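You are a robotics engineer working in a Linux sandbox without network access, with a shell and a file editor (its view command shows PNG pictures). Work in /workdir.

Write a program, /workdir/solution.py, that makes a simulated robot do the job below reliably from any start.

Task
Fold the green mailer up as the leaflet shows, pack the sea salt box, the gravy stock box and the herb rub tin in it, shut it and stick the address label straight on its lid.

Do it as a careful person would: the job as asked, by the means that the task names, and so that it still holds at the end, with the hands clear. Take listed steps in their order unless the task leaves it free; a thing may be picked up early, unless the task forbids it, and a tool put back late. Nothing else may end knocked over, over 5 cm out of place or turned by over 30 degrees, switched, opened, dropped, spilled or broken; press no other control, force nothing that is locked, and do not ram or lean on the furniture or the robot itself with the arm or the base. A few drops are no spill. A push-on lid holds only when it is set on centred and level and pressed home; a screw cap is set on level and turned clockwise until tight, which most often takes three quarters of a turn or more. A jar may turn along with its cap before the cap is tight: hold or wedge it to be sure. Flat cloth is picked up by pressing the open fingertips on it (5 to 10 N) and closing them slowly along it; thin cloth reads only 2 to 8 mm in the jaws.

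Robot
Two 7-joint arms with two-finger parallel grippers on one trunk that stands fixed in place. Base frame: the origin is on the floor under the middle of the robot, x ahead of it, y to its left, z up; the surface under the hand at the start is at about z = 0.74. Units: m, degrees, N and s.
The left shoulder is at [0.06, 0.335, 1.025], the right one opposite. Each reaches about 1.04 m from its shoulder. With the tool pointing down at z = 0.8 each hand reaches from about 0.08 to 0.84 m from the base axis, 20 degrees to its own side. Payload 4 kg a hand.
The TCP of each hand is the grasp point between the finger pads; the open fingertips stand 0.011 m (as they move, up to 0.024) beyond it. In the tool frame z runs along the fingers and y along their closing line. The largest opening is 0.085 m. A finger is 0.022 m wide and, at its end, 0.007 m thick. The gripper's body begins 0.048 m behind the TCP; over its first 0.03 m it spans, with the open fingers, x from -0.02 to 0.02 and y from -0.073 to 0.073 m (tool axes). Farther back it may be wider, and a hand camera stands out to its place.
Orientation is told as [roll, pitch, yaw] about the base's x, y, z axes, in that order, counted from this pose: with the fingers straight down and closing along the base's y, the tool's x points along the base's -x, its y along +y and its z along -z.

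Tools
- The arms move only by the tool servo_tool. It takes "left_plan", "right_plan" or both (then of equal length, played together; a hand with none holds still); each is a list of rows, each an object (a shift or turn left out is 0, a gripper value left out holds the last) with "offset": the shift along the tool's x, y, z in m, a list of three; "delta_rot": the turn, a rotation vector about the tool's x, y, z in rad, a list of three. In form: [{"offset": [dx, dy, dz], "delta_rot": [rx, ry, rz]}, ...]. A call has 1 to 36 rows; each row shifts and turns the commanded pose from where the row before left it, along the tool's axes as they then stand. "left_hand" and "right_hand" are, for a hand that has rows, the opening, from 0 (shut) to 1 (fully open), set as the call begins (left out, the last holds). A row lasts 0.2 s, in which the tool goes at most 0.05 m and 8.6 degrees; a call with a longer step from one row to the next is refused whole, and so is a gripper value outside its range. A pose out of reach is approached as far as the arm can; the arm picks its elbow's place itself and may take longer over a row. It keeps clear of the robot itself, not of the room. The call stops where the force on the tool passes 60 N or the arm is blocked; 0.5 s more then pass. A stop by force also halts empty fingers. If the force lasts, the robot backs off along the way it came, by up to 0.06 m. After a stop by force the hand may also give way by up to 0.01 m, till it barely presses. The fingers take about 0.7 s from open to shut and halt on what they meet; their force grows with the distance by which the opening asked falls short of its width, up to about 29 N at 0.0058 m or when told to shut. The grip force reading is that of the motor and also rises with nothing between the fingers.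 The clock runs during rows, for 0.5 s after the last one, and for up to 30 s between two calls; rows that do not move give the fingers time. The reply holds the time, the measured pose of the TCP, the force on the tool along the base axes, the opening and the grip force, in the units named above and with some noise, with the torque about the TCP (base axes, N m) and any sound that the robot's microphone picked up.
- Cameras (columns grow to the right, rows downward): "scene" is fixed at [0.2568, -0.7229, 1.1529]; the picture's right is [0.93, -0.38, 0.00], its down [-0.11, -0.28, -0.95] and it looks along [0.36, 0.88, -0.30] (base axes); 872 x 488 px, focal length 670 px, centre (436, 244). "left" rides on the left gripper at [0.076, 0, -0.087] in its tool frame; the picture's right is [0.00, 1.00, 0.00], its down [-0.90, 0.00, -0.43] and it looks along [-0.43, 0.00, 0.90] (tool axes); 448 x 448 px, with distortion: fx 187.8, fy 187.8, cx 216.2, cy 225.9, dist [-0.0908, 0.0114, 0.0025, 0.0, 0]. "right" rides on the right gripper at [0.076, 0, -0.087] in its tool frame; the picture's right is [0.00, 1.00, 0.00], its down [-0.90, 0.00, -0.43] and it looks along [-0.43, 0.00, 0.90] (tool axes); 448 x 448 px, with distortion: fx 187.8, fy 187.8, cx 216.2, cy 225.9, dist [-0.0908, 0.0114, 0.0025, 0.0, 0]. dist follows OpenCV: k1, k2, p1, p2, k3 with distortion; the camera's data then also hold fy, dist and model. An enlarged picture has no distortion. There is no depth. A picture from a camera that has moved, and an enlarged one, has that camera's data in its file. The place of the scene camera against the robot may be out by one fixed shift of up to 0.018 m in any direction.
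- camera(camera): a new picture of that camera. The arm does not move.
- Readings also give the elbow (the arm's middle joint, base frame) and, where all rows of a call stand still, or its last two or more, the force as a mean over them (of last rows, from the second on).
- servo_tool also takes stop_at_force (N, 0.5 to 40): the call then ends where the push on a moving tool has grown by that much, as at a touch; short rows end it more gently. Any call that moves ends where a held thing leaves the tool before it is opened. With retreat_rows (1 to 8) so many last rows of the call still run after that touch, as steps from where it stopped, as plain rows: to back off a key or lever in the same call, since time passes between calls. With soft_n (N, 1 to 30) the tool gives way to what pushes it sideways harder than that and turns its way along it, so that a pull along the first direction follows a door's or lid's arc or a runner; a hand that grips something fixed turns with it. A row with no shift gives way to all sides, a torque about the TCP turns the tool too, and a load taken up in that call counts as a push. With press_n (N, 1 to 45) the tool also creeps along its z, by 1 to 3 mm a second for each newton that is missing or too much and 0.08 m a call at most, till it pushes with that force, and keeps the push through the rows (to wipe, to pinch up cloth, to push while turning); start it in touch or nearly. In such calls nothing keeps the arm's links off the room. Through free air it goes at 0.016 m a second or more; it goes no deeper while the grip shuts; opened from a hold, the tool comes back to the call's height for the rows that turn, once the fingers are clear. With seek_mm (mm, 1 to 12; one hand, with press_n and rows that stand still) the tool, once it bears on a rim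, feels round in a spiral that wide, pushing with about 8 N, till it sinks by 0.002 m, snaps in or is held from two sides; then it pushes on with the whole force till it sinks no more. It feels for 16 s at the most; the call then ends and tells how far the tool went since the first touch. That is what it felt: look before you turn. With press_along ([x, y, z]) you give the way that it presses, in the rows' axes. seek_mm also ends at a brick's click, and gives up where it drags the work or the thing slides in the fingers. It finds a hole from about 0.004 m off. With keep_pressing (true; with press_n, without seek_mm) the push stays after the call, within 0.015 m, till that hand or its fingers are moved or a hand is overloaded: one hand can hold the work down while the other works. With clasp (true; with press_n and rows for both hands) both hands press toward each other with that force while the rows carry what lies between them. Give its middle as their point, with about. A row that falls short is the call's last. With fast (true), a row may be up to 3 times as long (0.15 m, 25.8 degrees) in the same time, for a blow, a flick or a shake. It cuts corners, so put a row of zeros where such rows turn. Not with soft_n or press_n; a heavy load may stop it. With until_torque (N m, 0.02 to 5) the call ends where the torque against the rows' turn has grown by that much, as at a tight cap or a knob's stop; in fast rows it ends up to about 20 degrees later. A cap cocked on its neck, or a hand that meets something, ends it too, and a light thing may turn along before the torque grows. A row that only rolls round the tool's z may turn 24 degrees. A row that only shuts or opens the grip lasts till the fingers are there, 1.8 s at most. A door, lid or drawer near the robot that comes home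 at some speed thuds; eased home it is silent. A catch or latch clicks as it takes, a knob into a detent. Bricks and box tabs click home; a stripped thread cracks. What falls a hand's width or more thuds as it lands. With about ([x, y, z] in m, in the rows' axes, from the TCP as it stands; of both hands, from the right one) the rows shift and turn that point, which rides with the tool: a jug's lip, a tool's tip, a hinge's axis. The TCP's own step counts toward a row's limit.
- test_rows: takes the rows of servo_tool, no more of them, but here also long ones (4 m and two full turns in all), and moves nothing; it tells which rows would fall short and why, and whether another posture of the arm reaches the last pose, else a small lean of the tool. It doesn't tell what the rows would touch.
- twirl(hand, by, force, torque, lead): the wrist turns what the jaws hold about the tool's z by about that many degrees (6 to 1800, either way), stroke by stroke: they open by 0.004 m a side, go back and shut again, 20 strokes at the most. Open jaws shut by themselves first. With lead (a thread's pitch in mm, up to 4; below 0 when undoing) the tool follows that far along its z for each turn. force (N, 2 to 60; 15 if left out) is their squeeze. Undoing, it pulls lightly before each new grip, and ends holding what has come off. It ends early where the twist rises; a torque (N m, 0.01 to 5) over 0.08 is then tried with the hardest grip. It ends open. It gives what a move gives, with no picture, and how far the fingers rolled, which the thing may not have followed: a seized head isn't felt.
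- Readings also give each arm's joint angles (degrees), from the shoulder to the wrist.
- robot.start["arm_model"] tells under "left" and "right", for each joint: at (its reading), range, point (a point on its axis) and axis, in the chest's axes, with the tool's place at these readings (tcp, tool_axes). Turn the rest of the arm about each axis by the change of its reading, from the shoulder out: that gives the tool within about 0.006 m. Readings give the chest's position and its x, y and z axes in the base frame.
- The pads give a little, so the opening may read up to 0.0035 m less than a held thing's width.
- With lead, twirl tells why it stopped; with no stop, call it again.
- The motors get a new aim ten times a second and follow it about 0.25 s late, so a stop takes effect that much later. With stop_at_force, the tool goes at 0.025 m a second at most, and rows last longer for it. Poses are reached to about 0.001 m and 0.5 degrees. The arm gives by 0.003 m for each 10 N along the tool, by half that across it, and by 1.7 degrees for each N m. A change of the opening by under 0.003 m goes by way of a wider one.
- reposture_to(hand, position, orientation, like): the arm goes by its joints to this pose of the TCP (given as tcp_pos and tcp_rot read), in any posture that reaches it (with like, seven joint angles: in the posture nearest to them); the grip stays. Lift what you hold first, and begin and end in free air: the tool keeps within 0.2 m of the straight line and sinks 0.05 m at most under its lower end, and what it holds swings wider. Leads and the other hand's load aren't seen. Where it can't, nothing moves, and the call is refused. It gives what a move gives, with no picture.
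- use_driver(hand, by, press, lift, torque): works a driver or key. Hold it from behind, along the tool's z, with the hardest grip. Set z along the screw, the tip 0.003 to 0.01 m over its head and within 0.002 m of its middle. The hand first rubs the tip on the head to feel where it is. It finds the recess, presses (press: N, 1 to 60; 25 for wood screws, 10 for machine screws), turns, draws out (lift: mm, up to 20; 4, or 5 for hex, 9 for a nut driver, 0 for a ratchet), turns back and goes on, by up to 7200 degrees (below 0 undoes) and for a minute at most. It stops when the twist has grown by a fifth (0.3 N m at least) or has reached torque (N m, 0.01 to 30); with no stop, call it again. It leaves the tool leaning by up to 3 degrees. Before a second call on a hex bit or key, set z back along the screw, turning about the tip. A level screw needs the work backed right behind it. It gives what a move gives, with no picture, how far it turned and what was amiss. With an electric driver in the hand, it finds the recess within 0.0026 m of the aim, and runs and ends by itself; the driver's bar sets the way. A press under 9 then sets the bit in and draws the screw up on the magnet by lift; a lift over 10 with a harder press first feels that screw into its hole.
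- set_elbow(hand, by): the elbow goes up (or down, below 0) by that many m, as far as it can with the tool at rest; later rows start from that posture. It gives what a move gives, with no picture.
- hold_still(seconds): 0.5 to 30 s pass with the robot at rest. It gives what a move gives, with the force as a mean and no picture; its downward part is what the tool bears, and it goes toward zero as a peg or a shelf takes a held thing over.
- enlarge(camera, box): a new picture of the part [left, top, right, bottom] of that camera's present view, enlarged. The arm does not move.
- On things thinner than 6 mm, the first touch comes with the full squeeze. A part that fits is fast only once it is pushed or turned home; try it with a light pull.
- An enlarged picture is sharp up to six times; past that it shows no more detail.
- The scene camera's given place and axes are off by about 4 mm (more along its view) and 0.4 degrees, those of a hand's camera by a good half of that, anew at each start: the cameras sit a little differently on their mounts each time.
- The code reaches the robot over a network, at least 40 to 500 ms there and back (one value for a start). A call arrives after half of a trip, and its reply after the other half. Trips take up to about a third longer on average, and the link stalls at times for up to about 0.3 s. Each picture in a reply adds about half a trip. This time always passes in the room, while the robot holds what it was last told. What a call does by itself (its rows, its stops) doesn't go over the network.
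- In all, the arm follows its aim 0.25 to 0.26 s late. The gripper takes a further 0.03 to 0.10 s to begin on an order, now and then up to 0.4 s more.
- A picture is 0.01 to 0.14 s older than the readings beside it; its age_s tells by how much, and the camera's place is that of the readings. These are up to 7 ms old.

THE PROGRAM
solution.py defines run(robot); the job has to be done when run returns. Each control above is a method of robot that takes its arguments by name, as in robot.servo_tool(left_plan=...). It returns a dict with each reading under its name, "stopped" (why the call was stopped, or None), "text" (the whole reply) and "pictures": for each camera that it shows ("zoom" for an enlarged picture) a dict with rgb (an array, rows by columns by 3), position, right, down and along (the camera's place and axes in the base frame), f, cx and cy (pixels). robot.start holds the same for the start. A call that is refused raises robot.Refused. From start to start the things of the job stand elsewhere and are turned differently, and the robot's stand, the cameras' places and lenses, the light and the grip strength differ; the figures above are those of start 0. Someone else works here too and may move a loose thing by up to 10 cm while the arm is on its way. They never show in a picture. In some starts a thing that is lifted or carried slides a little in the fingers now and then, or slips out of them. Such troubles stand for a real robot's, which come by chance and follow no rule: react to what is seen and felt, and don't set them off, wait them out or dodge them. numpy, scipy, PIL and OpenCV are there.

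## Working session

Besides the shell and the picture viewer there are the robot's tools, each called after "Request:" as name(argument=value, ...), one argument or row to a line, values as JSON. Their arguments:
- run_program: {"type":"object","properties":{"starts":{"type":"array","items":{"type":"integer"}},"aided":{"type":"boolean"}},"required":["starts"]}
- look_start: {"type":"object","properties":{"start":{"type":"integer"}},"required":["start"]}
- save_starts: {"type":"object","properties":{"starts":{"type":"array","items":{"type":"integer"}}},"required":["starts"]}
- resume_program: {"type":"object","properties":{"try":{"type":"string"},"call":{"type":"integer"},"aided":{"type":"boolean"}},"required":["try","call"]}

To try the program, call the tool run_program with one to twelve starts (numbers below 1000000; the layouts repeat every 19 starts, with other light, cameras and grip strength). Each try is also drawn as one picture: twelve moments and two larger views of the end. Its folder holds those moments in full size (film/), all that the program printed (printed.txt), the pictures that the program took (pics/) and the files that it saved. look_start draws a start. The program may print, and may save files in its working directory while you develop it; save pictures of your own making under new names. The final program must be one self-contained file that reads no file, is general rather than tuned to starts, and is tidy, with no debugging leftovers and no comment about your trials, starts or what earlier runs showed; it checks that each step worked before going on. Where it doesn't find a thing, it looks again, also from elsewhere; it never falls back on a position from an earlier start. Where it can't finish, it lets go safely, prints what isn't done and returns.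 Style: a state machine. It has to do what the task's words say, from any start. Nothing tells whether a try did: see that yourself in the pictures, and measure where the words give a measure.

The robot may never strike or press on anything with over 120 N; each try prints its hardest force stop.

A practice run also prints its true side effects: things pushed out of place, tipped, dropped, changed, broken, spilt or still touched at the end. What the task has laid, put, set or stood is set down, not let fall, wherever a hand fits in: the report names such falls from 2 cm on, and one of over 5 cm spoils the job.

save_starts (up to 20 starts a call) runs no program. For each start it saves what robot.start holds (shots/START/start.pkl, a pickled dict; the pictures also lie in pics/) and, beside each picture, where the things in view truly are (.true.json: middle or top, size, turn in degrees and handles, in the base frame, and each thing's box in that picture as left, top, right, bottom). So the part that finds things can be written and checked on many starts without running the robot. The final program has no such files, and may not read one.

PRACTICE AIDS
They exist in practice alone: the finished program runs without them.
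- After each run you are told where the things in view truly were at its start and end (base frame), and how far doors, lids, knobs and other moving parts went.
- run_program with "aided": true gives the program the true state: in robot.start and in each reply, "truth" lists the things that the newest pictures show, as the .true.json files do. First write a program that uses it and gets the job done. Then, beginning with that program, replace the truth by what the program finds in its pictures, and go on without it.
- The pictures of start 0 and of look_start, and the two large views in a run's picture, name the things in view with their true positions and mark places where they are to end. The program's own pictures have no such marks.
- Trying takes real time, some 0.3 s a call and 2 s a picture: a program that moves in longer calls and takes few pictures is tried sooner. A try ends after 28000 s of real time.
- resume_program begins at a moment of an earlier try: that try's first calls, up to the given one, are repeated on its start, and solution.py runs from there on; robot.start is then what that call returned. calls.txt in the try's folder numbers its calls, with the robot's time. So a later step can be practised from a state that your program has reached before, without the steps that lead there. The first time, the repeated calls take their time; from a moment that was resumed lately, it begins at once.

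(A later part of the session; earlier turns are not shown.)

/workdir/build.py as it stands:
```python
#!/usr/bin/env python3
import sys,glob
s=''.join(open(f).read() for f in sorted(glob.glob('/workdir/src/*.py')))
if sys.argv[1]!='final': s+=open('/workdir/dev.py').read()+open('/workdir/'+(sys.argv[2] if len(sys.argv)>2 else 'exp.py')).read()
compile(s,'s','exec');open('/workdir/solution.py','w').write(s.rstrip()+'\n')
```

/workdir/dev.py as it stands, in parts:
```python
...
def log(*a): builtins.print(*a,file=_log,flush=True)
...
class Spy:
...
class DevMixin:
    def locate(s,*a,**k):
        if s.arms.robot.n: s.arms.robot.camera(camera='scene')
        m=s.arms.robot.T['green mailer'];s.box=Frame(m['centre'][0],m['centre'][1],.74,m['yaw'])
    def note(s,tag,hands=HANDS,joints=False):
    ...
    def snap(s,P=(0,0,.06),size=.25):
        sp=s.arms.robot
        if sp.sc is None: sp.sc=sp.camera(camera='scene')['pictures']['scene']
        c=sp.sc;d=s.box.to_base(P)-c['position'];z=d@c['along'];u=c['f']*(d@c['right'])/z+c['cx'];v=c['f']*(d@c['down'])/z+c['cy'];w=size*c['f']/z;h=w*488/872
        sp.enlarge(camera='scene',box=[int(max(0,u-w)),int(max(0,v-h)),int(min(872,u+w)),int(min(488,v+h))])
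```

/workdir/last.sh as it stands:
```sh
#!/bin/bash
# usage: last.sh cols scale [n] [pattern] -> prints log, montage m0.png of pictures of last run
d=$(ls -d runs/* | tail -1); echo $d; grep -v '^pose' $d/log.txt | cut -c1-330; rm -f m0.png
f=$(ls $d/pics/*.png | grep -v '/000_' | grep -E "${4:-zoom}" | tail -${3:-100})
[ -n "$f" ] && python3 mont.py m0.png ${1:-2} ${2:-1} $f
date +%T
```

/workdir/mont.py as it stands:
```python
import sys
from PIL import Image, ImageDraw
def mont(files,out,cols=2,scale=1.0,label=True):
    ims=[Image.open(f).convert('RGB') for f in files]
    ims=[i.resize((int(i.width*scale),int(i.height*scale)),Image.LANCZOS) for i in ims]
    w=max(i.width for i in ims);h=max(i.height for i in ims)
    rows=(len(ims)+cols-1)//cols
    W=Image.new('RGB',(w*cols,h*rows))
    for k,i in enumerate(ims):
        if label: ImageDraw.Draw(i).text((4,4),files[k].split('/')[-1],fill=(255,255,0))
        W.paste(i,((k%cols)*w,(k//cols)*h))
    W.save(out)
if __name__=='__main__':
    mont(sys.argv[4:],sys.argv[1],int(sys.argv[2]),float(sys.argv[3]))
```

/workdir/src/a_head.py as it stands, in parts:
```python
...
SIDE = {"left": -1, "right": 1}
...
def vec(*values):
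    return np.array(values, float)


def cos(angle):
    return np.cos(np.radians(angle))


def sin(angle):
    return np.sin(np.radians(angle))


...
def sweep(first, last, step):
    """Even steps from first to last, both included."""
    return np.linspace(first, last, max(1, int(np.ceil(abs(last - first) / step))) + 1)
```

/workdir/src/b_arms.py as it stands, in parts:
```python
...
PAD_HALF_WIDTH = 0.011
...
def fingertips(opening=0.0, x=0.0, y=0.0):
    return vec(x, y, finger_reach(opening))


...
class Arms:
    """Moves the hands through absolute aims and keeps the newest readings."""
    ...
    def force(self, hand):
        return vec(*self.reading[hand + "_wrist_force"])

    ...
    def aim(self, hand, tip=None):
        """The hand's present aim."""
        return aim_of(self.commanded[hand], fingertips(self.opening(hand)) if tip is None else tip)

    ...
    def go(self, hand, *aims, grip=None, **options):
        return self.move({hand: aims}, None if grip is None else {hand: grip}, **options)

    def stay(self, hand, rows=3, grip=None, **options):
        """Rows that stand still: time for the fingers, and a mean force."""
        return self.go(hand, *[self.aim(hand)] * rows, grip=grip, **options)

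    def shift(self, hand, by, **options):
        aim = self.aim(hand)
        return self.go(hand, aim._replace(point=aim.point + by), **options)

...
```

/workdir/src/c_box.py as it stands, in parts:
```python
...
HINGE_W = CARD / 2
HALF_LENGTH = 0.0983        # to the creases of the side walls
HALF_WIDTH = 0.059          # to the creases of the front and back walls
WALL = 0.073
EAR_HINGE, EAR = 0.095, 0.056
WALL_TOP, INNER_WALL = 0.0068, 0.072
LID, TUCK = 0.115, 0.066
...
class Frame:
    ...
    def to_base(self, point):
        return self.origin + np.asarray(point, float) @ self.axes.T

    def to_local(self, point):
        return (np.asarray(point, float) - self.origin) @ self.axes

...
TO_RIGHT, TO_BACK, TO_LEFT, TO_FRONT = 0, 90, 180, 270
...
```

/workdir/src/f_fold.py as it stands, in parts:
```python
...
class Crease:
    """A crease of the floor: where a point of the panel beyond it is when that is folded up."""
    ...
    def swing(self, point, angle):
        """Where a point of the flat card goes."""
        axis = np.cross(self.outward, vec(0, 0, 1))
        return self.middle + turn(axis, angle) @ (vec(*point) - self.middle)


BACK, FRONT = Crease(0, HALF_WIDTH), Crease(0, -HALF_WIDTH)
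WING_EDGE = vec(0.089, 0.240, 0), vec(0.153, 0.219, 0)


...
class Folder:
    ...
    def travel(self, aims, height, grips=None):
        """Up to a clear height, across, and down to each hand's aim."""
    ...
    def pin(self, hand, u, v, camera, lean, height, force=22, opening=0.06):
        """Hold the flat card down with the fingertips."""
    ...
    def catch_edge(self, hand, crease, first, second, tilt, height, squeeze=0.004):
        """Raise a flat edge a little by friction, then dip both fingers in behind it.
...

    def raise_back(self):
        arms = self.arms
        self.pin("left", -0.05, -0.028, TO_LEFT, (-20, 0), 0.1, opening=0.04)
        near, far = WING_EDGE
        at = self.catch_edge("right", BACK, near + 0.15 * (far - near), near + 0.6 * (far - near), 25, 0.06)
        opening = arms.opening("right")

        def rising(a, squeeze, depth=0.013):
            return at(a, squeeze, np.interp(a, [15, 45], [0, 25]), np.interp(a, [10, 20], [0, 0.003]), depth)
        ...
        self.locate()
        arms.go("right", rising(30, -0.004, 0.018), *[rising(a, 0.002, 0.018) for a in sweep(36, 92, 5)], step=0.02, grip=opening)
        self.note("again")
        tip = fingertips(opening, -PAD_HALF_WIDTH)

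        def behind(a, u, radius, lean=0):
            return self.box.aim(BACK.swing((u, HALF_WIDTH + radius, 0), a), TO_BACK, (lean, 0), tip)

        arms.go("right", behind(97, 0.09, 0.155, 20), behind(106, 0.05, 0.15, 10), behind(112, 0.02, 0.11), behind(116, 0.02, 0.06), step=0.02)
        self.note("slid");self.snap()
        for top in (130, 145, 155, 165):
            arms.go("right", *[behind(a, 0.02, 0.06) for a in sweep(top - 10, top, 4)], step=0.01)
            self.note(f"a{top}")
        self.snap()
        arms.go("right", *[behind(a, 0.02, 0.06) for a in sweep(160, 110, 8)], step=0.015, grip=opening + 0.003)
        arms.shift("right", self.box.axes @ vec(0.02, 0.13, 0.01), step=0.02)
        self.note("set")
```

Request:
resume_program(
  try="runs/021_start4",
  call=10,
  aided=true,
)

```text
start 4: the program ran to its end; ended at 66 s after 40 calls; force stops 0; side effects: kit box left inner is still touched; picture: runs/030_start4/film.png
truly, at the start (base frame, m): green mailer middle [0.52, 0.013, 0.741], turned -88.0 degrees; sea salt box middle [0.458, 0.334, 0.749], turned -66.0 degrees; green mailer inside top [0.524, 0.013, 0.743], turned -88.0 degrees; gravy stock box middle [0.584, 0.317, 0.748], turned -162.0 degrees; herb rub tin middle [0.677, 0.42, 0.749], turned -176.0 degrees; address label middle [0.627, -0.317, 0.815], turned -104.0 degrees; green mailer right wall top middle [0.527, -0.162, 0.741], turned to 0.0 degrees (shut 90.0, open 0.0); green mailer right outer wall middle [0.526, -0.122, 0.741], turned to -0.0 degrees (shut 90.0, open 0.0); green mailer right inner wall middle [0.529, -0.201, 0.741], turned to 0.0 degrees (shut 90.0, open 0.0); green mailer right front ear middle [0.431, -0.112, 0.741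], turned to -0.0 degrees (shut 90.0, open 0.0); green mailer right back ear middle [0.619, -0.104, 0.741], turned to 0.0 degrees (shut 90.0, open 0.0); label feeder middle [0.663, -0.326, 0.777], turned -104.0 degrees; green mailer front wall middle [0.425, 0.009, 0.741], turned to -0.0 degrees (shut 90.0, open 0.0); green mailer back wall middle [0.616, 0.017, 0.741], turned to -0.0 degrees (shut 90.0, open 0.0); green mailer right lid wing middle [0.714, -0.093, 0.741], turned to 0.0 degrees (shut 90.0, open 0.0); green mailer left inner wall middle [0.511, 0.227, 0.741], turned to 0.0 degrees (shut 90.0, open 0.0)
truly, at the end (base frame, m): green mailer middle [0.445, -0.001, 0.742], turned -90.0 degrees; sea salt box middle [0.458, 0.334, 0.749], turned -66.0 degrees; green mailer inside top [0.449, -0.001, 0.743], turned -90.0 degrees; gravy stock box middle [0.584, 0.317, 0.748], turned -162.0 degrees; herb rub tin middle [0.677, 0.42, 0.749], turned -176.0 degrees; address label middle [0.627, -0.317, 0.815], turned -104.0 degrees; green mailer left inner wall middle [0.446, 0.213, 0.741], turned to 0.5 degrees (shut 90.0, open 0.0); green mailer left wall top middle [0.445, 0.174, 0.741], turned to -0.5 degrees (shut 90.0, open 0.0); green mailer left outer wall middle [0.445, 0.134, 0.742], turned to -0.0 degrees (shut 90.0, open 0.0); green mailer lid middle [0.525, -0.001, 0.87], turned to 0.5 degrees (shut 90.0, open 0.0); green mailer left back ear middle [0.515, 0.12, 0.775], turned to -10.2 degrees (shut 90.0, open 0.0); green mailer right lid wing middle [0.524, -0.115, 0.87], turned to 0.9 degrees (shut 90.0, open 0.0); green mailer back wall middle [0.51, -0.001, 0.778], turned to 80.3 degrees (shut 90.0, open 0.0); green mailer left front ear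 middle [0.351, 0.121, 0.742], turned to 0.5 degrees (shut 90.0, open 0.0); green mailer right back ear middle [0.514, -0.122, 0.775], turned to -10.2 degrees (shut 90.0, open 0.0); green mailer tuck flap middle [0.539, -0.001, 0.959], turned to 0.4 degrees (shut 90.0, open 0.0)
truly, parts that move: green mailer right wall top turns from 90 (shut) to 0 (open) degrees: 0 at the start, 0 to 0 on the way, 0 at the end; green mailer right outer wall turns from 90 (shut) to 0 (open) degrees: -0 at the start, -0 to -0 on the way, 0 at the end; green mailer right inner wall turns from 90 (shut) to 0 (open) degrees: 0 at the start, 0 to 0 on the way, 0 at the end; green mailer right front ear turns from 90 (shut) to 0 (open) degrees: -0 at the start, -0 to -0 on the way, -0 at the end; green mailer right back ear turns from 90 (shut) to 0 (open) degrees: 0 at the start, -24.8 to 0.3 on the way, -10.2 at the end; green mailer front wall turns from 90 (shut) to 0 (open) degrees: -0 at the start, -0 to -0 on the way, 0 at the end; green mailer back wall turns from 90 (shut) to 0 (open) degrees: -0 at the start, -0 to 148.3 on the way, 80.3 at the end; green mailer right lid wing turns from 90 (shut) to 0 (open) degrees: 0 at the start, 0 to 8.1 on the way, 0.9 at the end
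```

```bash
cd /workdir && ./last.sh 2 0.7
```

```text
runs/030_start4
pushed #10 t29 l[-41,-28,6] F[-2.6,-2.5,19.8] o41 r[116,245,0] F[1.1,6.0,2.6] o24 box[0,1,1] y0 t0 
handed #12 t33 l[-41,-28,6] F[-3.5,-3.0,19.0] o41 r[119,240,11] F[0.1,3.6,0.3] o24 box[1,0,1] y0 t0 B=4 L=3 rw=4
raised #14 t38 l[-41,-28,6] F[-2.5,-2.9,20.1] o41 r[111,53,159] F[0.2,1.6,-0.1] o24 box[1,0,1] y0 t0 B=92 L=8 rw=8
released #16 t41 l[-41,-28,6] F[-3.0,-3.8,19.5] o41 r[114,221,77] F[0.9,-0.4,-0.7] o27 box[1,0,1] y0 t0 B=37
again #24 t52 l[-210,3,7] F[-1.9,-2.8,23.4] o62 r[110,65,154] F[1.8,0.4,-0.1] o24 box[0,0,2] y0 t0 B=90 L=5 rw=6
slid #26 t55 l[-210,3,7] F[-3.2,-3.7,23.5] o62 r[20,47,57] F[-0.2,2.6,-0.5] o24 box[0,0,2] y0 t0 B=114
a130 #29 t56 l[-210,3,7] F[-1.8,-3.5,23.1] o62 r[20,33,49] F[0.0,1.7,1.8] o24 box[0,0,2] y0 t0 B=129
a145 #31 t58 l[-210,3,7] F[-0.9,-2.9,23.1] o62 r[20,26,42] F[0.4,5.0,7.0] o24 box[0,0,1] y0 t0 B=139 lbe=-4 rbe=-4
a155 #33 t60 l[-210,3,7] F[-1.1,-2.6,24.0] o62 r[20,23,38] F[2.1,7.1,17.0] o24 box[0,0,1] y0 t0 B=143 lbe=-13 rbe=-13
a165 #35 t61 l[-210,3,7] F[-2.4,-2.9,22.7] o62 r[20,20,34] F[3.4,4.8,27.2] o25 box[0,0,1] y0 t0 B=148 lbe=-24 rbe=-24
set #39 t66 l[-210,3,7] F[-2.1,-3.1,23.5] o62 r[41,182,69] F[0.4,0.7,-0.2] o26 box[0,0,2] y0 t0 B=80 lbe=-10 rbe=-10
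17:01:58
```

```bash
cd /workdir && python3 - <<'E'
s=open('src/f_fold.py').read()
old=s[s.index('        for top in (130, 145, 155, 165):'):]
new='''        self.overfold("right", BACK, lambda a: behind(a, 0.02, 0.065), 116)
        arms.shift("right", self.box.axes @ vec(0.02, 0.13, 0.01), step=0.02)
        self.note("set")

    def overfold(self, hand, crease, behind, start, goal=155):
        """Press a wall far past upright, so that it springs back to about upright, and let it up."""
        arms = self.arms
        asked = start
        for _ in range(8):
            reached = crease.angle_of(self.box.to_local(arms.tip(hand, behind(asked).tip)))
            if reached > goal - 1 or np.linalg.norm(arms.force(hand)) > 38:
                break
            last, asked = asked, asked + goal + 1 - reached if asked < goal else asked + min(goal + 2 - reached, 7)
            arms.go(hand, *[behind(a) for a in sweep(last, asked, 4)[1:]], step=0.01)
            self.note(f"a{asked:.0f}", [hand])
        arms.go(hand, *[behind(a) for a in sweep(asked, 108, 8)], step=0.015, grip=arms.opening(hand) + 0.003)

    def raise_front(self):
        arms, opening = self.arms, 0.024
        self.travel({"right": self.box.aim((0.25, 0.16, 0.12), TO_BACK)}, 0.07)
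        self.pin("left", -0.05, 0.0, TO_LEFT, (-25, 0), 0.1, opening=0.03)
        self.locate()
        tip = fingertips(opening, -PAD_HALF_WIDTH)

        def at(a, radius, depth, lean):
            point = FRONT.swing((0.055, -HALF_WIDTH - radius, 0), a)
            return self.box.aim(point, TO_FRONT, (12, -lean), tip - vec(0, 0, depth))

        self.travel({"right": self.box.aim((0.22, -0.12, 0.12), TO_RIGHT)}, 0.1, {"right": opening})
        self.travel({"right": at(0, WALL + 0.008, 0.012, 20)}, 0.05)
        arms.go("right", at(0, WALL - 0.004, 0.012, 20), step=0.004)
        self.note("pushed")
        for top in (15, 30, 60, 90):
            arms.go("right", *[at(a, WALL - np.interp(a, [15, 40], [0.004, 0.001]), 0.012, np.interp(a, [40, 100], [20, 5])) for a in sweep(top - 15, top, 5)], step=0.008)
            self.note(f"a{top}")
        self.snap()
        self.overfold("right", FRONT, lambda a: at(a, 0.064, 0, 5), 92)
        arms.shift("right", self.box.axes @ vec(0, -0.07, 0.02), step=0.02)
        self.note("set")
'''
s=s.replace(old,new)
s=s.replace('''

BACK, FRONT =''','''
    def angle_of(self, point):
        """The fold at which the panel's outer face passes through a point."""
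        out, up = (point - self.middle) @ self.outward, point[2] - HINGE_W
        return np.degrees(np.arctan2(up, out) + np.arcsin(HINGE_W / np.hypot(out, up)))


BACK, FRONT =''')
s=s.replace('''behind(116, 0.02, 0.06), step=0.02)
        self.note("slid");self.snap()''','''behind(116, 0.02, 0.065), step=0.02)''')
open('src/f_fold.py','w').write(s)
E
cat > exp.py <<'E'
class D(DevMixin,Folder): pass
def run(robot):
    d=D(Arms(Spy(robot)));a=d.arms;sp=a.robot;sp.camera(camera='scene');d.locate();box=d.box
    try:
        d.raise_back();d.snap();d.raise_front();d.snap()
    except Trouble as e: log('TROUBLE',e);d.snap();d.note('end',joints=True)
E
./build.py dev
```

```text
(no output)
```

Request:
resume_program(
  try="runs/021_start4",
  call=10,
  aided=true,
)

```text
start 4: the program ran to its end; ended at 112 s after 67 calls; force stops 0; side effects: kit box is still touched; picture: runs/031_start4/film.png
truly, at the start (base frame, m): green mailer middle [0.52, 0.013, 0.741], turned -88.0 degrees; sea salt box middle [0.458, 0.334, 0.749], turned -66.0 degrees; green mailer inside top [0.524, 0.013, 0.743], turned -88.0 degrees; gravy stock box middle [0.584, 0.317, 0.748], turned -162.0 degrees; herb rub tin middle [0.677, 0.42, 0.749], turned -176.0 degrees; address label middle [0.627, -0.317, 0.815], turned -104.0 degrees; green mailer right wall top middle [0.527, -0.162, 0.741], turned to 0.0 degrees (shut 90.0, open 0.0); green mailer right outer wall middle [0.526, -0.122, 0.741], turned to -0.0 degrees (shut 90.0, open 0.0); green mailer right inner wall middle [0.529, -0.201, 0.741], turned to 0.0 degrees (shut 90.0, open 0.0); green mailer right front ear middle [0.431, -0.112, 0.741], turned to -0.0 degrees (shut 90.0, open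 0.0); green mailer right back ear middle [0.619, -0.104, 0.741], turned to 0.0 degrees (shut 90.0, open 0.0); label feeder middle [0.663, -0.326, 0.777], turned -104.0 degrees; green mailer front wall middle [0.425, 0.009, 0.741], turned to -0.0 degrees (shut 90.0, open 0.0); green mailer back wall middle [0.616, 0.017, 0.741], turned to -0.0 degrees (shut 90.0, open 0.0); green mailer right lid wing middle [0.714, -0.093, 0.741], turned to 0.0 degrees (shut 90.0, open 0.0); green mailer left inner wall middle [0.511, 0.227, 0.741], turned to 0.0 degrees (shut 90.0, open 0.0)
truly, at the end (base frame, m): green mailer middle [0.481, 0.01, 0.741], turned -68.0 degrees; sea salt box middle [0.458, 0.334, 0.749], turned -66.0 degrees; gravy stock box middle [0.584, 0.317, 0.748], turned -162.0 degrees; herb rub tin middle [0.677, 0.42, 0.749], turned -176.0 degrees; address label middle [0.627, -0.317, 0.815], turned -104.0 degrees; green mailer front wall middle [0.405, -0.021, 0.769], turned to 50.2 degrees (shut 90.0, open 0.0); green mailer left outer wall middle [0.43, 0.135, 0.742], turned to 0.1 degrees (shut 90.0, open 0.0); green mailer back wall middle [0.543, 0.035, 0.777], turned to 76.3 degrees (shut 90.0, open 0.0); green mailer left front ear middle [0.36, 0.091, 0.769], turned to 0.9 degrees (shut 90.0, open 0.0); green mailer left back ear middle [0.504, 0.149, 0.774], turned to -14.9 degrees (shut 90.0, open 0.0); green mailer left wall top middle [0.415, 0.172, 0.742], turned to -0.4 degrees (shut 90.0, open 0.0); green mailer lid middle [0.563, 0.043, 0.868], turned to 0.5 degrees (shut 90.0, open 0.0); green mailer left lid wing middle [0.52, 0.149, 0.868], turned to 0.0 degrees (shut 90.0, open 0.0); green mailer right front ear middle [0.451, -0.134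, 0.768], turned to 0.0 degrees (shut 90.0, open 0.0); green mailer left inner wall middle [0.4, 0.208, 0.742], turned to 0.4 degrees (shut 90.0, open 0.0); green mailer right outer wall middle [0.532, -0.116, 0.742], turned to 0.1 degrees (shut 90.0, open 0.0)
truly, parts that move: green mailer right wall top turns from 90 (shut) to 0 (open) degrees: 0 at the start, 0 to 0 on the way, -0 at the end; green mailer right outer wall turns from 90 (shut) to 0 (open) degrees: -0 at the start, -0 to 0.1 on the way, 0.1 at the end; green mailer right inner wall turns from 90 (shut) to 0 (open) degrees: 0 at the start, 0 to 0 on the way, 0 at the end; green mailer right front ear turns from 90 (shut) to 0 (open) degrees: -0 at the start, -0 to -0 on the way, 0 at the end; green mailer right back ear turns from 90 (shut) to 0 (open) degrees: 0 at the start, -33.3 to 0.3 on the way, -15 at the end; green mailer front wall turns from 90 (shut) to 0 (open) degrees: -0 at the start, -0 to 90 on the way, 50.2 at the end; green mailer back wall turns from 90 (shut) to 0 (open) degrees: -0 at the start, -0 to 151.7 on the way, 76.3 at the end; green mailer right lid wing turns from 90 (shut) to 0 (open) degrees: 0 at the start, 0 to 8.1 on the way, 0.9 at the end
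```

```bash
cd /workdir && ./last.sh 2 0.7
```

```text
runs/031_start4
pushed #11 t30 l[-42,-28,6] F[-5.2,-3.6,22.3] o42 r[116,245,0] F[1.1,6.6,0.5] o24 box[0,1,1] y0 t0 
handed #13 t34 l[-42,-28,6] F[-4.8,-4.2,21.9] o41 r[117,240,14] F[1.6,3.3,0.5] o24 box[0,0,1] y0 t0 B=5 L=4 rw=4
raised #15 t39 l[-42,-28,6] F[-5.3,-4.2,22.8] o41 r[109,54,160] F[-0.7,1.3,0.1] o24 box[1,0,1] y0 t0 B=92 L=8 rw=8
released #17 t42 l[-42,-28,6] F[-3.7,-4.4,22.3] o41 r[115,221,79] F[-0.3,0.0,-1.4] o27 box[1,0,1] y0 t0 B=37
again #25 t53 l[-209,3,7] F[-1.9,-2.0,23.0] o62 r[107,69,155] F[0.6,0.9,1.5] o24 box[0,0,2] y0 t0 B=89 L=5 rw=6
a161 #28 t59 r[21,20,40] F[2.9,6.0,23.3] o24 box[0,0,1] y0 t0 B=144 lbe=-12 rbe=-12
a168 #30 t60 r[20,17,36] F[4.2,4.1,30.4] o25 box[0,0,1] y0 t0 B=148 lbe=-22 rbe=-22
a175 #32 t61 r[20,15,33] F[7.2,1.5,39.9] o26 box[0,0,1] y0 t0 B=152 lbe=-33 rbe=-33
set #35 t68 l[-209,3,7] F[-2.2,-2.3,23.1] o62 r[40,184,76] F[0.1,0.6,-0.6] o28 box[0,0,2] y0 t0 B=83 lbe=-15 rbe=-15
pushed #48 t92 l[-40,0,7] F[-2.9,-3.1,18.5] o30 r[53,-138,-15] F[0.8,-6.8,1.8] o24 box[0,1,1] y0 t0 B=82 lbe=-15 rbe~-15
a15 #50 t94 l[-40,1,7] F[-3.7,-2.1,18.4] o30 r[53,-134,1] F[1.9,-4.0,-2.7] o23 box[0,2,1] y0 t0 B=82 F=13 lbe=-15 rbe~-15
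a30 #52 t95 l[-39,1,7] F[-2.7,-1.6,17.3] o30 r[53,-128,18] F[2.3,-4.6,-2.3] o23 box[0,3,1] y0 t0 B=82 F=27 lbe=-15 rbe~-15
a60 #54 t97 l[-39,1,7] F[-1.1,-1.8,17.9] o30 r[52,-105,47] F[1.2,-4.1,1.9] o24 box[0,3,1] y1 t0 B=82 F=56 lbe=-15 rbe~-15
a90 #56 t99 l[-39,1,7] F[-2.5,-1.8,18.7] o30 r[52,-71,60] F[1.6,-3.4,1.9] o24 box[0,3,1] y1 t0 B=82 F=87 lbe=-15 rbe~-15
a157 #59 t104 r[56,-17,31] F[5.6,-15.0,16.2] o24 box[-10,35,1] y22 t0 B=76 F=90 lbe=-15 rbe~-15
a163 #61 t105 r[55,-17,31] F[7.1,-19.4,25.9] o25 box[-10,35,1] y22 t0 B=76 F=90 lbe=-15 rbe~-15
a168 #63 t106 r[55,-16,31] F[12.2,-24.4,39.7] o25 box[-10,36,1] y22 t0 B=76 F=90 lbe=-15 rbe~-15
set #66 t112 l[-42,8,7] F[-3.7,5.0,15.6] o31 r[55,-122,82] F[-0.2,0.0,-0.3] o29 box[-11,36,1] y22 t0 B=76 F=50 lbe=-15 rbe~-15
17:08:32
```

```bash
cd /workdir && python3 - <<'E'
s=open('src/f_fold.py').read()
old=s[s.index('    def raise_back('):]
new='''    def lift_back(self):
        """Crease the back wall: catch the far edge of the right wing and swing it upright."""
        arms = self.arms
        near, far = WING_EDGE
        at = self.catch_edge("right", BACK, near + 0.15 * (far - near), near + 0.6 * (far - near), 25, 0.06)

        def rising(a, squeeze):
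            return at(a, squeeze, np.interp(a, [15, 45], [0, 25]), np.interp(a, [10, 20], [0, 0.003]))

        arms.go("right", *[rising(a, np.interp(a, [30, 60], [0.004, 0.002])) for a in sweep(12, 96, 4)], step=0.015)
        self.note("raised")
        arms.go("right", *[rising(a, -0.001) for a in sweep(96, 32, 8)], step=0.025, grip=arms.opening("right") + 0.003)
        self.note("released")

    def before_front(self, a, radius, depth, lean):
        point = FRONT.swing((0.055, -HALF_WIDTH - radius, 0), a)
        return self.box.aim(point, TO_FRONT, (15, -lean), fingertips(0, -PAD_HALF_WIDTH) - vec(0, 0, depth))

    def behind_back(self, a, u, radius, lean):
        point = BACK.swing((u, HALF_WIDTH + radius, 0), a)
        return self.box.aim(point, TO_BACK, (lean, 0), fingertips(0, -PAD_HALF_WIDTH))

    def go_round(self, hand, v, camera, grip=0.0):
        """Take a hand round its own side of the mailer, to the front or to the back."""
        box, side = self.box, SIDE[hand]
        now = self.arms.aim(hand, fingertips())
        u0, v0, w0 = box.to_local(now.point)
        out = now._replace(point=box.to_base((max(0.23, side * u0) * side, v0, max(w0, 0.11))))
        self.arms.go(hand, now._replace(point=box.to_base((u0, v0, max(w0, 0.05)))), out,
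                     box.aim((side * 0.23, v, 0.11), camera), grip=grip)

    def lift_front(self):
        """Crease the front wall, whose edge stands out over the table's."""
        arms, at = self.arms, self.before_front
        self.go_round("right", -0.12, TO_FRONT)
        self.travel({"right": at(0, WALL + 0.008, 0.012, 20)}, 0.05)
        arms.go("right", at(0, WALL - 0.004, 0.012, 20), step=0.004)
        arms.go("right", *[at(a, WALL - np.interp(a, [15, 40], [0.004, 0.001]), 0.012, 20) for a in sweep(5, 75, 5)], step=0.008)
        self.note("raised")
        arms.go("right", *[at(a, WALL + 0.002, 0.012, 20) for a in sweep(75, 22, 10)], step=0.015)
        self.note("released")

    def set_front(self):
        at = self.before_front
        self.arms.go("right", *[at(a, WALL, 0.012, np.interp(a, [40, 100], [20, 5])) for a in sweep(22, 90, 6)], step=0.015)
        self.overfold("right", FRONT, lambda a: at(a, 0.064, 0, 5), 92)
        self.arms.shift("right", self.box.axes @ vec(0, -0.07, 0.02), step=0.02)
        self.note("set")

    def set_back(self):
        arms, box = self.arms, self.box
        self.go_round("right", 0.2, TO_BACK)
        tip = fingertips(0, -PAD_HALF_WIDTH) - vec(0, 0, 0.018)

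        def on_wing(a, clear=0.0):
            return box.aim(BACK.swing((0.106, 0.234 + clear, 0), a), TO_BACK - 18, (27, -6), tip)

        arms.go("right", on_wing(22, 0.03), on_wing(25, 0.004), *[on_wing(a, -0.001) for a in sweep(30, 92, 5)], step=0.02)
        self.note("again")
        at = self.behind_back
        arms.go("right", at(97, 0.09, 0.155, 20), at(106, 0.05, 0.15, 10), at(112, 0.02, 0.11, 0), at(116, 0.02, 0.065, 0), step=0.02)
        self.overfold("right", BACK, lambda a: at(a, 0.02, 0.065, 0), 116)
        arms.shift("right", box.axes @ vec(0.02, 0.14, 0.01), step=0.02)
        self.note("set")

    def overfold(self, hand, crease, behind, start, goal=155):
        """Press a wall far past upright, so that it springs back to about upright, and let it up."""
        arms = self.arms
        asked = start
        for _ in range(8):
            reached = crease.angle_of(self.box.to_local(arms.tip(hand, behind(asked).tip)))
            if reached > goal - 1 or np.linalg.norm(arms.force(hand)) > 27:
                break
            last, asked = asked, goal if asked < goal else asked + min(goal + 2 - reached, 6)
            arms.go(hand, *[behind(a) for a in sweep(last, asked, 4)[1:]], step=0.01)
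            self.note(f"a{asked:.0f}", [hand])
        arms.stay(hand, 10)
        self.note("dwelt", [hand])
        arms.go(hand, *[behind(a) for a in sweep(asked, 108, 8)], step=0.015)

    def raise_walls(self):
        self.pin("left", -0.05, -0.028, TO_LEFT, (-20, 0), 0.1, opening=0.04)
        self.lift_back()
        self.pin("left", -0.05, 0.005, TO_LEFT, (-20, 0), 0.02, opening=0.04)
        self.locate()
        self.lift_front()
        self.pin("left", -0.218, 0, TO_LEFT, (-25, 0), 0.1, force=26, opening=0.075)
        self.locate()
        self.set_front()
        self.locate()
        self.set_back()

    def fold_ear(self, hand, end):
        """Push an ear in, low down, till it nearly lies on its wall; `end` is 1 at the back, -1 in front."""
        box, side = self.box, SIDE[hand]
        radius = 0.046 if end > 0 else 0.042

        def at(a, radius=radius, w=0.016):
            normal = vec(sin(a), cos(a))
            gap = HINGE_W + np.abs(normal) @ (0.0045, PAD_HALF_WIDTH)
            u, v = vec(EAR_HINGE, HALF_WIDTH + 0.002) + radius * vec(cos(a), -sin(a)) + gap * normal
            return box.aim((side * u, end * v, w), TO_FRONT, (side * 48, end * np.interp(a, [-30, 0, 90, 170], [10, 0, 0, -16])))

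        start = at(-45)
        self.arms.go(hand, start._replace(point=start.point + box.axes @ vec(side * 0.06, 0, 0.07)),
                     start._replace(point=start.point + box.axes @ vec(side * 0.03, 0, 0.01)), start)
        last = -45
        for top in (0, 45, 90, 130, 170):
            self.arms.go(hand, *[at(a) for a in sweep(last, top, 12)[1:]], step=0.012)
            self.note(f"ear{top}", [hand])
            last = top
            if top in (0, 170): self.snap(size=.17)
        self.arms.go(hand, *[at(a) for a in sweep(170, 80, 15)], step=0.015)
        self.arms.shift(hand, box.axes @ vec(side * 0.08, 0, 0.05))
        self.note("folded", [hand])
'''
s=s.replace(old,new)
open('src/f_fold.py','w').write(s)
E
cat > exp.py <<'E'
class D(DevMixin,Folder): pass
def run(robot):
    d=D(Arms(Spy(robot)));a=d.arms;sp=a.robot;sp.camera(camera='scene');d.locate();box=d.box
    try:
        d.raise_walls();d.snap()
        d.pin('left',-.04,-.008,TO_FRONT,(0,0),.11,opening=.05);d.locate();d.note('pinned',joints=True)
        d.go_round('right',.12,TO_FRONT)
        d.fold_ear('right',1);d.fold_ear('right',-1);d.snap()
    except Trouble as e: log('TROUBLE',e);d.snap();d.note('end',joints=True)
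E
./build.py dev
```

```text
(no output)
```

Request:
resume_program(
  try="runs/021_start4",
  call=10,
  aided=true,
)

```text
start 4: the program ran to its end; ended at 160 s after 102 calls; force stops 0; side effects: kit box is still touched; picture: runs/032_start4/film.png
truly, at the start (base frame, m): green mailer middle [0.52, 0.013, 0.741], turned -88.0 degrees; sea salt box middle [0.458, 0.334, 0.749], turned -66.0 degrees; green mailer inside top [0.524, 0.013, 0.743], turned -88.0 degrees; gravy stock box middle [0.584, 0.317, 0.748], turned -162.0 degrees; herb rub tin middle [0.677, 0.42, 0.749], turned -176.0 degrees; address label middle [0.627, -0.317, 0.815], turned -104.0 degrees; green mailer right wall top middle [0.527, -0.162, 0.741], turned to 0.0 degrees (shut 90.0, open 0.0); green mailer right outer wall middle [0.526, -0.122, 0.741], turned to -0.0 degrees (shut 90.0, open 0.0); green mailer right inner wall middle [0.529, -0.201, 0.741], turned to 0.0 degrees (shut 90.0, open 0.0); green mailer right front ear middle [0.431, -0.112, 0.741], turned to -0.0 degrees (shut 90.0, open 0.0); green mailer right back ear middle [0.619, -0.104, 0.741], turned to 0.0 degrees (shut 90.0, open 0.0); label feeder middle [0.663, -0.326, 0.777], turned -104.0 degrees; green mailer front wall middle [0.425, 0.009, 0.741], turned to -0.0 degrees (shut 90.0, open 0.0); green mailer back wall middle [0.616, 0.017, 0.741], turned to -0.0 degrees (shut 90.0, open 0.0); green mailer right lid wing middle [0.714, -0.093, 0.741], turned to 0.0 degrees (shut 90.0, open 0.0); green mailer left inner wall middle [0.511, 0.227, 0.741], turned to 0.0 degrees (shut 90.0, open 0.0)
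truly, at the end (base frame, m): green mailer middle [0.452, 0.0, 0.741], turned -88.0 degrees; sea salt box middle [0.458, 0.334, 0.749], turned -66.0 degrees; gravy stock box middle [0.584, 0.317, 0.748], turned -162.0 degrees; herb rub tin middle [0.677, 0.42, 0.749], turned -176.0 degrees; green mailer front wall middle [0.383, -0.002, 0.776], turned to 72.9 degrees (shut 90.0, open 0.0); green mailer right inner wall middle [0.459, -0.214, 0.742], turned to 0.0 degrees (shut 90.0, open 0.0); green mailer back wall middle [0.518, 0.002, 0.778], turned to 79.3 degrees (shut 90.0, open 0.0); green mailer right wall top middle [0.458, -0.175, 0.742], turned to 0.0 degrees (shut 90.0, open 0.0); green mailer left outer wall middle [0.448, 0.135, 0.742], turned to 0.2 degrees (shut 90.0, open 0.0); green mailer left front ear middle [0.373, 0.118, 0.773], turned to -15.9 degrees (shut 90.0, open 0.0); green mailer right outer wall middle [0.456, -0.135, 0.742], turned to 0.2 degrees (shut 90.0, open 0.0); green mailer left back ear middle [0.527, 0.12, 0.774], turned to -29.1 degrees (shut 90.0, open 0.0); green mailer right front ear middle [0.411, -0.098, 0.783], turned to 86.1 degrees (shut 90.0, open 0.0); green mailer right back ear middle [0.495, -0.096, 0.781], turned to 85.6 degrees (shut 90.0, open 0.0); green mailer left wall top middle [0.447, 0.175, 0.742], turned to -0.5 degrees (shut 90.0, open 0.0); green mailer lid middle [0.536, 0.002, 0.87], turned to 0.0 degrees (shut 90.0, open 0.0)
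truly, parts that move: green mailer right wall top turns from 90 (shut) to 0 (open) degrees: 0 at the start, 0 to 0.1 on the way, 0 at the end; green mailer right outer wall turns from 90 (shut) to 0 (open) degrees: -0 at the start, -0 to 0.2 on the way, 0.2 at the end; green mailer right inner wall turns from 90 (shut) to 0 (open) degrees: 0 at the start, 0 to 0.1 on the way, 0 at the end; green mailer right front ear turns from 90 (shut) to 0 (open) degrees: -0 at the start, -37.2 to 165.4 on the way, 86.1 at the end; green mailer right back ear turns from 90 (shut) to 0 (open) degrees: 0 at the start, -60.7 to 163.9 on the way, 85.6 at the end; green mailer front wall turns from 90 (shut) to 0 (open) degrees: -0 at the start, -0 to 151.4 on the way, 72.9 at the end; green mailer back wall turns from 90 (shut) to 0 (open) degrees: -0 at the start, -0 to 157.8 on the way, 79.3 at the end; green mailer right lid wing turns from 90 (shut) to 0 (open) degrees: 0 at the start, 0 to 8.2 on the way, 0.1 at the end
```

```bash
cd /workdir && ./last.sh 3 0.6
```

```text
runs/032_start4
pushed #11 t30 l[-41,-28,6] F[-4.1,-3.4,21.2] o41 r[115,245,0] F[1.0,5.0,2.9] o24 box[0,1,1] y0 t0 
handed #13 t34 l[-41,-28,6] F[-3.6,-3.6,21.8] o41 r[118,240,13] F[1.7,4.6,0.2] o24 box[1,0,1] y0 t0 B=5 L=4 rw=4
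raised #15 t39 l[-41,-28,6] F[-3.2,-3.5,21.9] o41 r[109,54,160] F[-0.6,1.3,-1.0] o24 box[1,0,1] y0 t0 B=92 L=8 rw=8
released #17 t42 l[-41,-28,6] F[-3.6,-3.5,19.9] o41 r[115,221,79] F[-0.5,0.2,0.9] o27 box[1,0,1] y0 t0 B=37
raised #27 t63 l[-40,9,6] F[-1.4,-1.0,19.7] o41 r[54,-88,55] F[1.6,-3.8,-0.4] o0 box[1,3,1] y1 t0 B=36 F=70
released #29 t65 l[-40,9,6] F[-1.4,-1.9,19.2] o41 r[54,-137,14] F[0.1,-0.1,0.9] o0 box[1,3,1] y1 t0 B=36 F=33
a155 #38 t80 r[58,-17,38] F[4.9,-9.7,19.4] o0 box[0,4,1] y1 t0 B=35 F=143 lfe=-9 rfe=-9
a161 #40 t81 r[58,-15,34] F[5.9,-11.8,23.7] o0 box[0,4,1] y1 t0 B=35 F=147 lfe=-21 rfe=-21
dwelt #42 t84 r[58,-12,31] F[3.2,-4.8,16.1] o0 box[0,4,1] y1 t0 B=35 F=151 lfe=-37 rfe=-37
set #45 t88 l[-207,4,7] F[-0.6,-0.7,24.2] o78 r[57,-123,82] F[-0.4,-0.4,-0.2] o0 box[0,4,2] y1 t0 B~35 F=86 lfe=-16 rfe=-16
again #49 t100 l[-207,3,7] F[-0.2,-0.9,25.0] o78 r[104,65,159] F[0.2,1.2,0.2] o0 box[0,0,2] y0 t0 B=90 F~86 L=5 lfe=-16 rfe~-16 rw=3
a155 #52 t105 r[22,18,43] F[1.0,9.2,17.4] o0 box[0,-1,1] y0 t0 B=143 F=86 lbe=-10 lfe=-16 rbe=-10 rfe~-16
a161 #54 t107 r[22,14,39] F[2.0,9.5,23.2] o0 box[0,-1,1] y0 t0 B=147 F=86 lbe=-21 lfe=-16 rbe=-21 rfe~-16
a167 #56 t108 r[21,12,35] F[4.6,6.8,29.1] o0 box[0,-1,1] y0 t0 B=151 F=80 lbe=-31 lfe=-16 rbe=-31 rfe~-16
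dwelt #58 t111 r[21,8,27] F[4.0,2.4,17.8] o0 box[0,-1,1] y0 t0 B=158 F=72 L=-9 lbe=-61 lfe=-16 rbe=-61 rfe~-16
set #61 t116 l[-207,3,7] F[0.1,-2.4,25.1] o78 r[40,190,73] F[-0.1,0.5,1.7] o0 box[0,-1,2] y0 t0 B=90 F~71 lbe=-30 lfe=-16 rbe=-30 rfe~-16
pinned #68 t124 l[-39,-6,2] F[-1.4,-2.4,19.5] o52 [73,61,64,100,-62,62,-169] r[41,191,74] F[0.3,-0.7,0.0] o0 [6,74,-76,50,69,89,-52] box[0,0,1] y0 t0 B=89 F=72 lbe=-30 lfe=-16 rbe=-30 rfe~-16
ear0 #72 t135 r[143,72,17] F[-0.3,0.0,0.0] o0 box[0,0,1] y0 t0 B=89 F=72 lbe=-30 lfe=-16 rfe~-16
ear45 #75 t137 r[139,36,18] F[0.2,0.8,-0.4] o0 box[0,0,1] y0 t0 B=90 F=72 lbe=-30 lfe=-16 rbe=41 rfe=-16
ear90 #77 t138 r[103,13,16] F[1.1,0.2,0.7] o0 box[0,0,1] y0 t0 B=90 F=72 lbe=-30 lfe=-16 rbe=86 rfe=-16
ear130 #79 t140 r[76,17,15] F[0.8,-0.7,0.2] o0 box[0,0,1] y0 t0 B=88 F=72 lbe=-30 lfe=-16 rbe=126 rfe=-16
ear170 #81 t141 r[53,38,16] F[0.6,-0.4,0.7] o0 box[0,0,1] y0 t0 B=79 F=72 lbe=-30 lfe=-16 rbe=164 rfe=-16
folded #85 t145 r[193,16,64] F[-0.4,0.6,0.2] o0 box[0,0,1] y0 t0 B=79 F=72 lbe=-30 lfe=-16 rbe=86 rfe~-16
ear0 #88 t150 r[139,-74,15] F[0.0,0.1,0.4] o0 box[-2,1,1] y0 t0 B=79 F=78 lbe=-29 lfe=-16 rbe=86 rfe=3
ear45 #91 t152 r[136,-41,15] F[-0.1,0.1,-0.6] o0 box[-2,1,1] y0 t0 B=79 F=84 lbe=-29 lfe=-16 rbe=86 rfe=39
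ear90 #93 t153 r[103,-19,14] F[0.8,-0.6,-0.5] o0 box[-2,1,1] y0 t0 B=79 F=86 lbe=-29 lfe=-16 rbe=86 rfe=84
ear130 #95 t155 r[79,-23,16] F[2.1,0.2,-0.6] o0 box[-2,1,1] y0 t0 B=79 F=81 lbe=-29 lfe=-16 rbe=86 rfe=123
ear170 #97 t156 r[59,-42,16] F[0.5,0.9,-0.8] o0 box[-2,1,1] y0 t0 B=79 F=73 lbe=-29 lfe=-16 rbe=86 rfe=165
folded #101 t160 r[194,-19,66] F[1.4,0.7,-0.5] o0 box[-2,1,1] y0 t0 B=79 F=73 lbe=-29 lfe=-16 rbe=86 rfe=86
17:17:41
```

```bash
cd /workdir
cat >> src/f_fold.py <<'E'

    def lift_side(self, hand):
        """Crease a side wall: catch its free edge and swing it up against the ears."""
        arms, side = self.arms, SIDE[hand]
        crease, end = Crease(side * HALF_LENGTH, 0), HALF_LENGTH + WALL + WALL_TOP + INNER_WALL
        at = self.catch_edge(hand, crease, vec(side * end, 0, 0), vec(side * (end + TAB), -0.031, 0), 25, 0.06)
        last = 10
        for top in (20, 40, 60, 80, 100, 115):
            arms.go(hand, *[at(a, np.interp(a, [30, 60, 100], [0.004, 0.003, 0.006]), 0, 0) for a in sweep(last, top, 4)[1:]], step=0.015)
            self.note(f"a{top}", [hand])
            last = top
        self.snap(size=.17)
        arms.go(hand, *[at(a, 0.0, 0, 0) for a in sweep(115, 35, 8)], step=0.025, grip=arms.opening(hand) + 0.003)
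        self.note("released", [hand])

    def roll_side(self, hand):
        """Roll the inner wall over the ears with one finger while the other keeps the outer wall up."""
        arms, box, side = self.arms, self.box, SIDE[hand]

        def at(u, w, lean, opening):
            """The tip of the inner finger's pad at that place."""
            return box.aim((side * u, -0.004, w), TO_FRONT, (side * lean, 0), fingertips(opening, y=side * opening / 2))

        wide = 0.064
        arms.go(hand, at(0.26, 0.1, 25, wide), grip=wide)
        arms.go(hand, at(0.2, 0.095, 25, wide), at(0.15, 0.105, 25, wide), at(0.105, 0.118, 22, wide), step=0.015)
        self.note("up", [hand])
        arms.go(hand, at(0.08, 0.112, 20, wide), at(0.062, 0.098, 20, wide), step=0.01)
        self.note("150", [hand])
        arms.go(hand, at(0.054, 0.078, 20, wide), step=0.01)
        self.note("180", [hand]);self.snap(size=.17)
        for u, w, lean in ((0.054, 0.074, 20), (0.056, 0.056, 14), (0.063, 0.044, 9), (0.072, 0.038, 5), (0.08, 0.036, 2)):
            opening = (0.102 - u) / cos(lean)
            arms.go(hand, *[at(u, w, lean, opening)] * 2, grip=opening, step=0.008)
            self.note(f"{u} {w}", [hand])
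        self.snap(size=.17)
        arms.go(hand, *[at(0.089, 0.036, 0, 0.011)] * 5, grip=0.0)
        self.note("squeezed", [hand]);self.snap(size=.17)
        arms.stay(hand, 3, grip=0.03)
        arms.shift(hand, vec(0, 0, 0.06))
        self.note("done", [hand])
E
sed -i 's/^WALL_TOP, INNER_WALL = 0.0068, 0.072/WALL_TOP, INNER_WALL, TAB = 0.0068, 0.072, 0.003/' src/c_box.py
cat > exp.py <<'E'
class D(DevMixin,Folder): pass
def run(robot):
    d=D(Arms(Spy(robot)));a=d.arms;sp=a.robot;sp.camera(camera='scene');d.locate();box=d.box
    try:
        d.pin('left',-.04,0.005,TO_FRONT,(0,-10),.02,opening=.035);d.locate();d.note('pinned',joints=True)
        d.lift_side('right');d.locate();d.roll_side('right');d.snap(size=.17)
    except Trouble as e: log('TROUBLE',e);d.snap();d.note('end',joints=True)
E
./build.py dev; tail -3 runs/032_start4/calls.txt
```

```text
110 160.2 s servo_tool
111 160.2 s camera
112 160.4 s enlarge
```

Request:
resume_program(
  try="runs/032_start4",
  call=111,
  aided=true,
)

```text
start 4: the program ran to its end; ended at 191 s after 29 calls; force stops 0; side effects: kit box is still touched; kit box right inner is still touched; picture: runs/033_start4/film.png
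truly, at the start (base frame, m): green mailer middle [0.52, 0.013, 0.741], turned -88.0 degrees; sea salt box middle [0.458, 0.334, 0.749], turned -66.0 degrees; green mailer inside top [0.524, 0.013, 0.743], turned -88.0 degrees; gravy stock box middle [0.584, 0.317, 0.748], turned -162.0 degrees; herb rub tin middle [0.677, 0.42, 0.749], turned -176.0 degrees; address label middle [0.627, -0.317, 0.815], turned -104.0 degrees; green mailer right wall top middle [0.527, -0.162, 0.741], turned to 0.0 degrees (shut 90.0, open 0.0); green mailer right outer wall middle [0.526, -0.122, 0.741], turned to -0.0 degrees (shut 90.0, open 0.0); green mailer right inner wall middle [0.529, -0.201, 0.741], turned to 0.0 degrees (shut 90.0, open 0.0); green mailer right front ear middle [0.431, -0.112, 0.741], turned to -0.0 degrees (shut 90.0, open 0.0); green mailer right back ear middle [0.619, -0.104, 0.741], turned to 0.0 degrees (shut 90.0, open 0.0); label feeder middle [0.663, -0.326, 0.777], turned -104.0 degrees; green mailer front wall middle [0.425, 0.009, 0.741], turned to -0.0 degrees (shut 90.0, open 0.0); green mailer back wall middle [0.616, 0.017, 0.741], turned to -0.0 degrees (shut 90.0, open 0.0); green mailer right lid wing middle [0.714, -0.093, 0.741], turned to 0.0 degrees (shut 90.0, open 0.0); green mailer left inner wall middle [0.511, 0.227, 0.741], turned to 0.0 degrees (shut 90.0, open 0.0)
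truly, at the end (base frame, m): green mailer middle [0.453, 0.0, 0.741], turned -88.0 degrees; sea salt box middle [0.458, 0.334, 0.749], turned -66.0 degrees; green mailer inside top [0.457, 0.0, 0.743], turned -88.0 degrees; gravy stock box middle [0.584, 0.317, 0.748], turned -162.0 degrees; herb rub tin middle [0.677, 0.42, 0.749], turned -176.0 degrees; green mailer right inner wall middle [0.455, -0.064, 0.844], turned to 13.0 degrees (shut 90.0, open 0.0); green mailer back wall middle [0.519, 0.002, 0.778], turned to 79.2 degrees (shut 90.0, open 0.0); green mailer right wall top middle [0.456, -0.092, 0.817], turned to 31.0 degrees (shut 90.0, open 0.0); green mailer front wall middle [0.383, -0.002, 0.776], turned to 72.9 degrees (shut 90.0, open 0.0); green mailer left outer wall middle [0.449, 0.135, 0.742], turned to 0.2 degrees (shut 90.0, open 0.0); green mailer left back ear middle [0.528, 0.12, 0.774], turned to -29.1 degrees (shut 90.0, open 0.0); green mailer right front ear middle [0.411, -0.092, 0.783], turned to 100.2 degrees (shut 90.0, open 0.0); green mailer lid middle [0.536, 0.002, 0.87], turned to -0.0 degrees (shut 90.0, open 0.0); green mailer right lid wing middle [0.54, -0.112, 0.869], turned to 0.1 degrees (shut 90.0, open 0.0); green mailer right outer wall middle [0.456, -0.096, 0.778], turned to 93.1 degrees (shut 90.0, open 0.0); green mailer left front ear middle [0.373, 0.118, 0.773], turned to -15.9 degrees (shut 90.0, open 0.0)
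truly, parts that move: green mailer right wall top turns from 90 (shut) to 0 (open) degrees: 0 at the start, 0 to 31 on the way, 31 at the end; green mailer right outer wall turns from 90 (shut) to 0 (open) degrees: -0 at the start, -0 to 93.2 on the way, 93.1 at the end; green mailer right inner wall turns from 90 (shut) to 0 (open) degrees: 0 at the start, 0 to 13.5 on the way, 13 at the end; green mailer right front ear turns from 90 (shut) to 0 (open) degrees: -0 at the start, -37.2 to 165.4 on the way, 100.2 at the end; green mailer right back ear turns from 90 (shut) to 0 (open) degrees: 0 at the start, -60.7 to 163.9 on the way, 94.5 at the end; green mailer front wall turns from 90 (shut) to 0 (open) degrees: -0 at the start, -0 to 151.4 on the way, 72.9 at the end; green mailer back wall turns from 90 (shut) to 0 (open) degrees: -0 at the start, -0 to 157.8 on the way, 79.2 at the end; green mailer right lid wing turns from 90 (shut) to 0 (open) degrees: 0 at the start, 0 to 8.2 on the way, 0.1 at the end
```

```bash
cd /workdir && ./last.sh 3 0.6
```

```text
runs/033_start4
pinned #7 t164 l[-38,14,4] F[-2.4,-4.6,27.8] o36 [78,61,66,106,-67,52,-166] r[196,-21,66] F[0.5,0.5,-0.3] o0 [-59,99,-98,114,64,63,133] box[0,0,1] y0 t0 B=79 F=73 lbe=-29 lfe=-16 rbe=86 rfe=86
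pushed #11 t175 l[-38,14,4] F[-2.2,-4.7,27.8] o36 r[263,-12,0] F[6.2,0.1,5.2] o25 box[0,0,1] y0 t0 B=79 F=73 lbe=-29 lfe=-16 rbe=86 rfe~86
handed #13 t180 l[-38,14,4] F[-1.8,-4.6,27.4] o36 r[259,-15,11] F[4.3,-0.9,-0.1] o25 box[0,0,1] y0 t0 B=79 F=73 lbe=-29 lfe=-16 rbe=86 rfe~86 ro=4 rt=6 ri=6
a20 #15 t181 r[251,-16,36] F[3.9,-1.4,0.6] o25 box[0,0,1] y0 t0 B=79 F=73 lbe=-29 lfe=-16 rbe=86 rfe~86 ro=10 rt=10 ri=10
a40 #17 t183 r[225,-15,83] F[1.0,1.1,1.7] o25 box[0,0,1] y0 t0 B=79 F=73 lbe=-29 lfe=-16 rbe=86 rfe~86 ro=30 rt=11 ri=11
a60 #19 t184 r[186,-14,117] F[1.8,0.4,0.9] o25 box[0,0,1] y0 t0 B=79 F=73 lbe=-29 lfe=-16 rbe~86 rfe=86 ro=51 rt=10 ri=9
a80 #21 t186 r[139,-15,134] F[0.5,-0.0,0.7] o25 box[0,0,1] y0 t0 B=79 F=73 lbe=-29 lfe=-16 rbe~86 rfe=86 ro=72 rt=9 ri=8
a100 #23 t188 r[88,-17,132] F[0.6,-0.0,1.1] o25 box[0,0,1] y0 t0 B=79 F=73 lbe=-29 lfe=-16 rbe=94 rfe=93 ro=91 rt=12 ri=10
   >> 24 right hand out of reach, approached as far as the arm can: row 4 (row 4: the arm would meet the other arm; short by 0.007 m and 0.0 degrees)
a115 #25 t189 r[56,-16,124] F[1.1,1.7,0.4] o26 box[0,0,1] y0 t0 B=79 F=73 lbe=-29 lfe=-16 rbe~94 rfe=100 ro=93 rt=31 ri=14
   >> 27 right hand out of reach, approached as far as the arm can: row 1 (row 1: the arm would meet the other arm; short by 0.008 m and 1.0 degrees)
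TROUBLE the right hand could not reach its aim
end #29 t191 l[-38,15,4] F[-2.4,-2.9,27.0] o36 [78,61,66,106,-67,52,-166] r[57,-17,125] F[0.9,-0.2,0.9] o29 [24,32,-18,96,12,54,-128] box[0,0,1] y0 t0 B=79 F=73 lbe=-29 lfe=-16 rbe~94 rfe=100 ro=93 rt=31 ri=13
17:25:40
```

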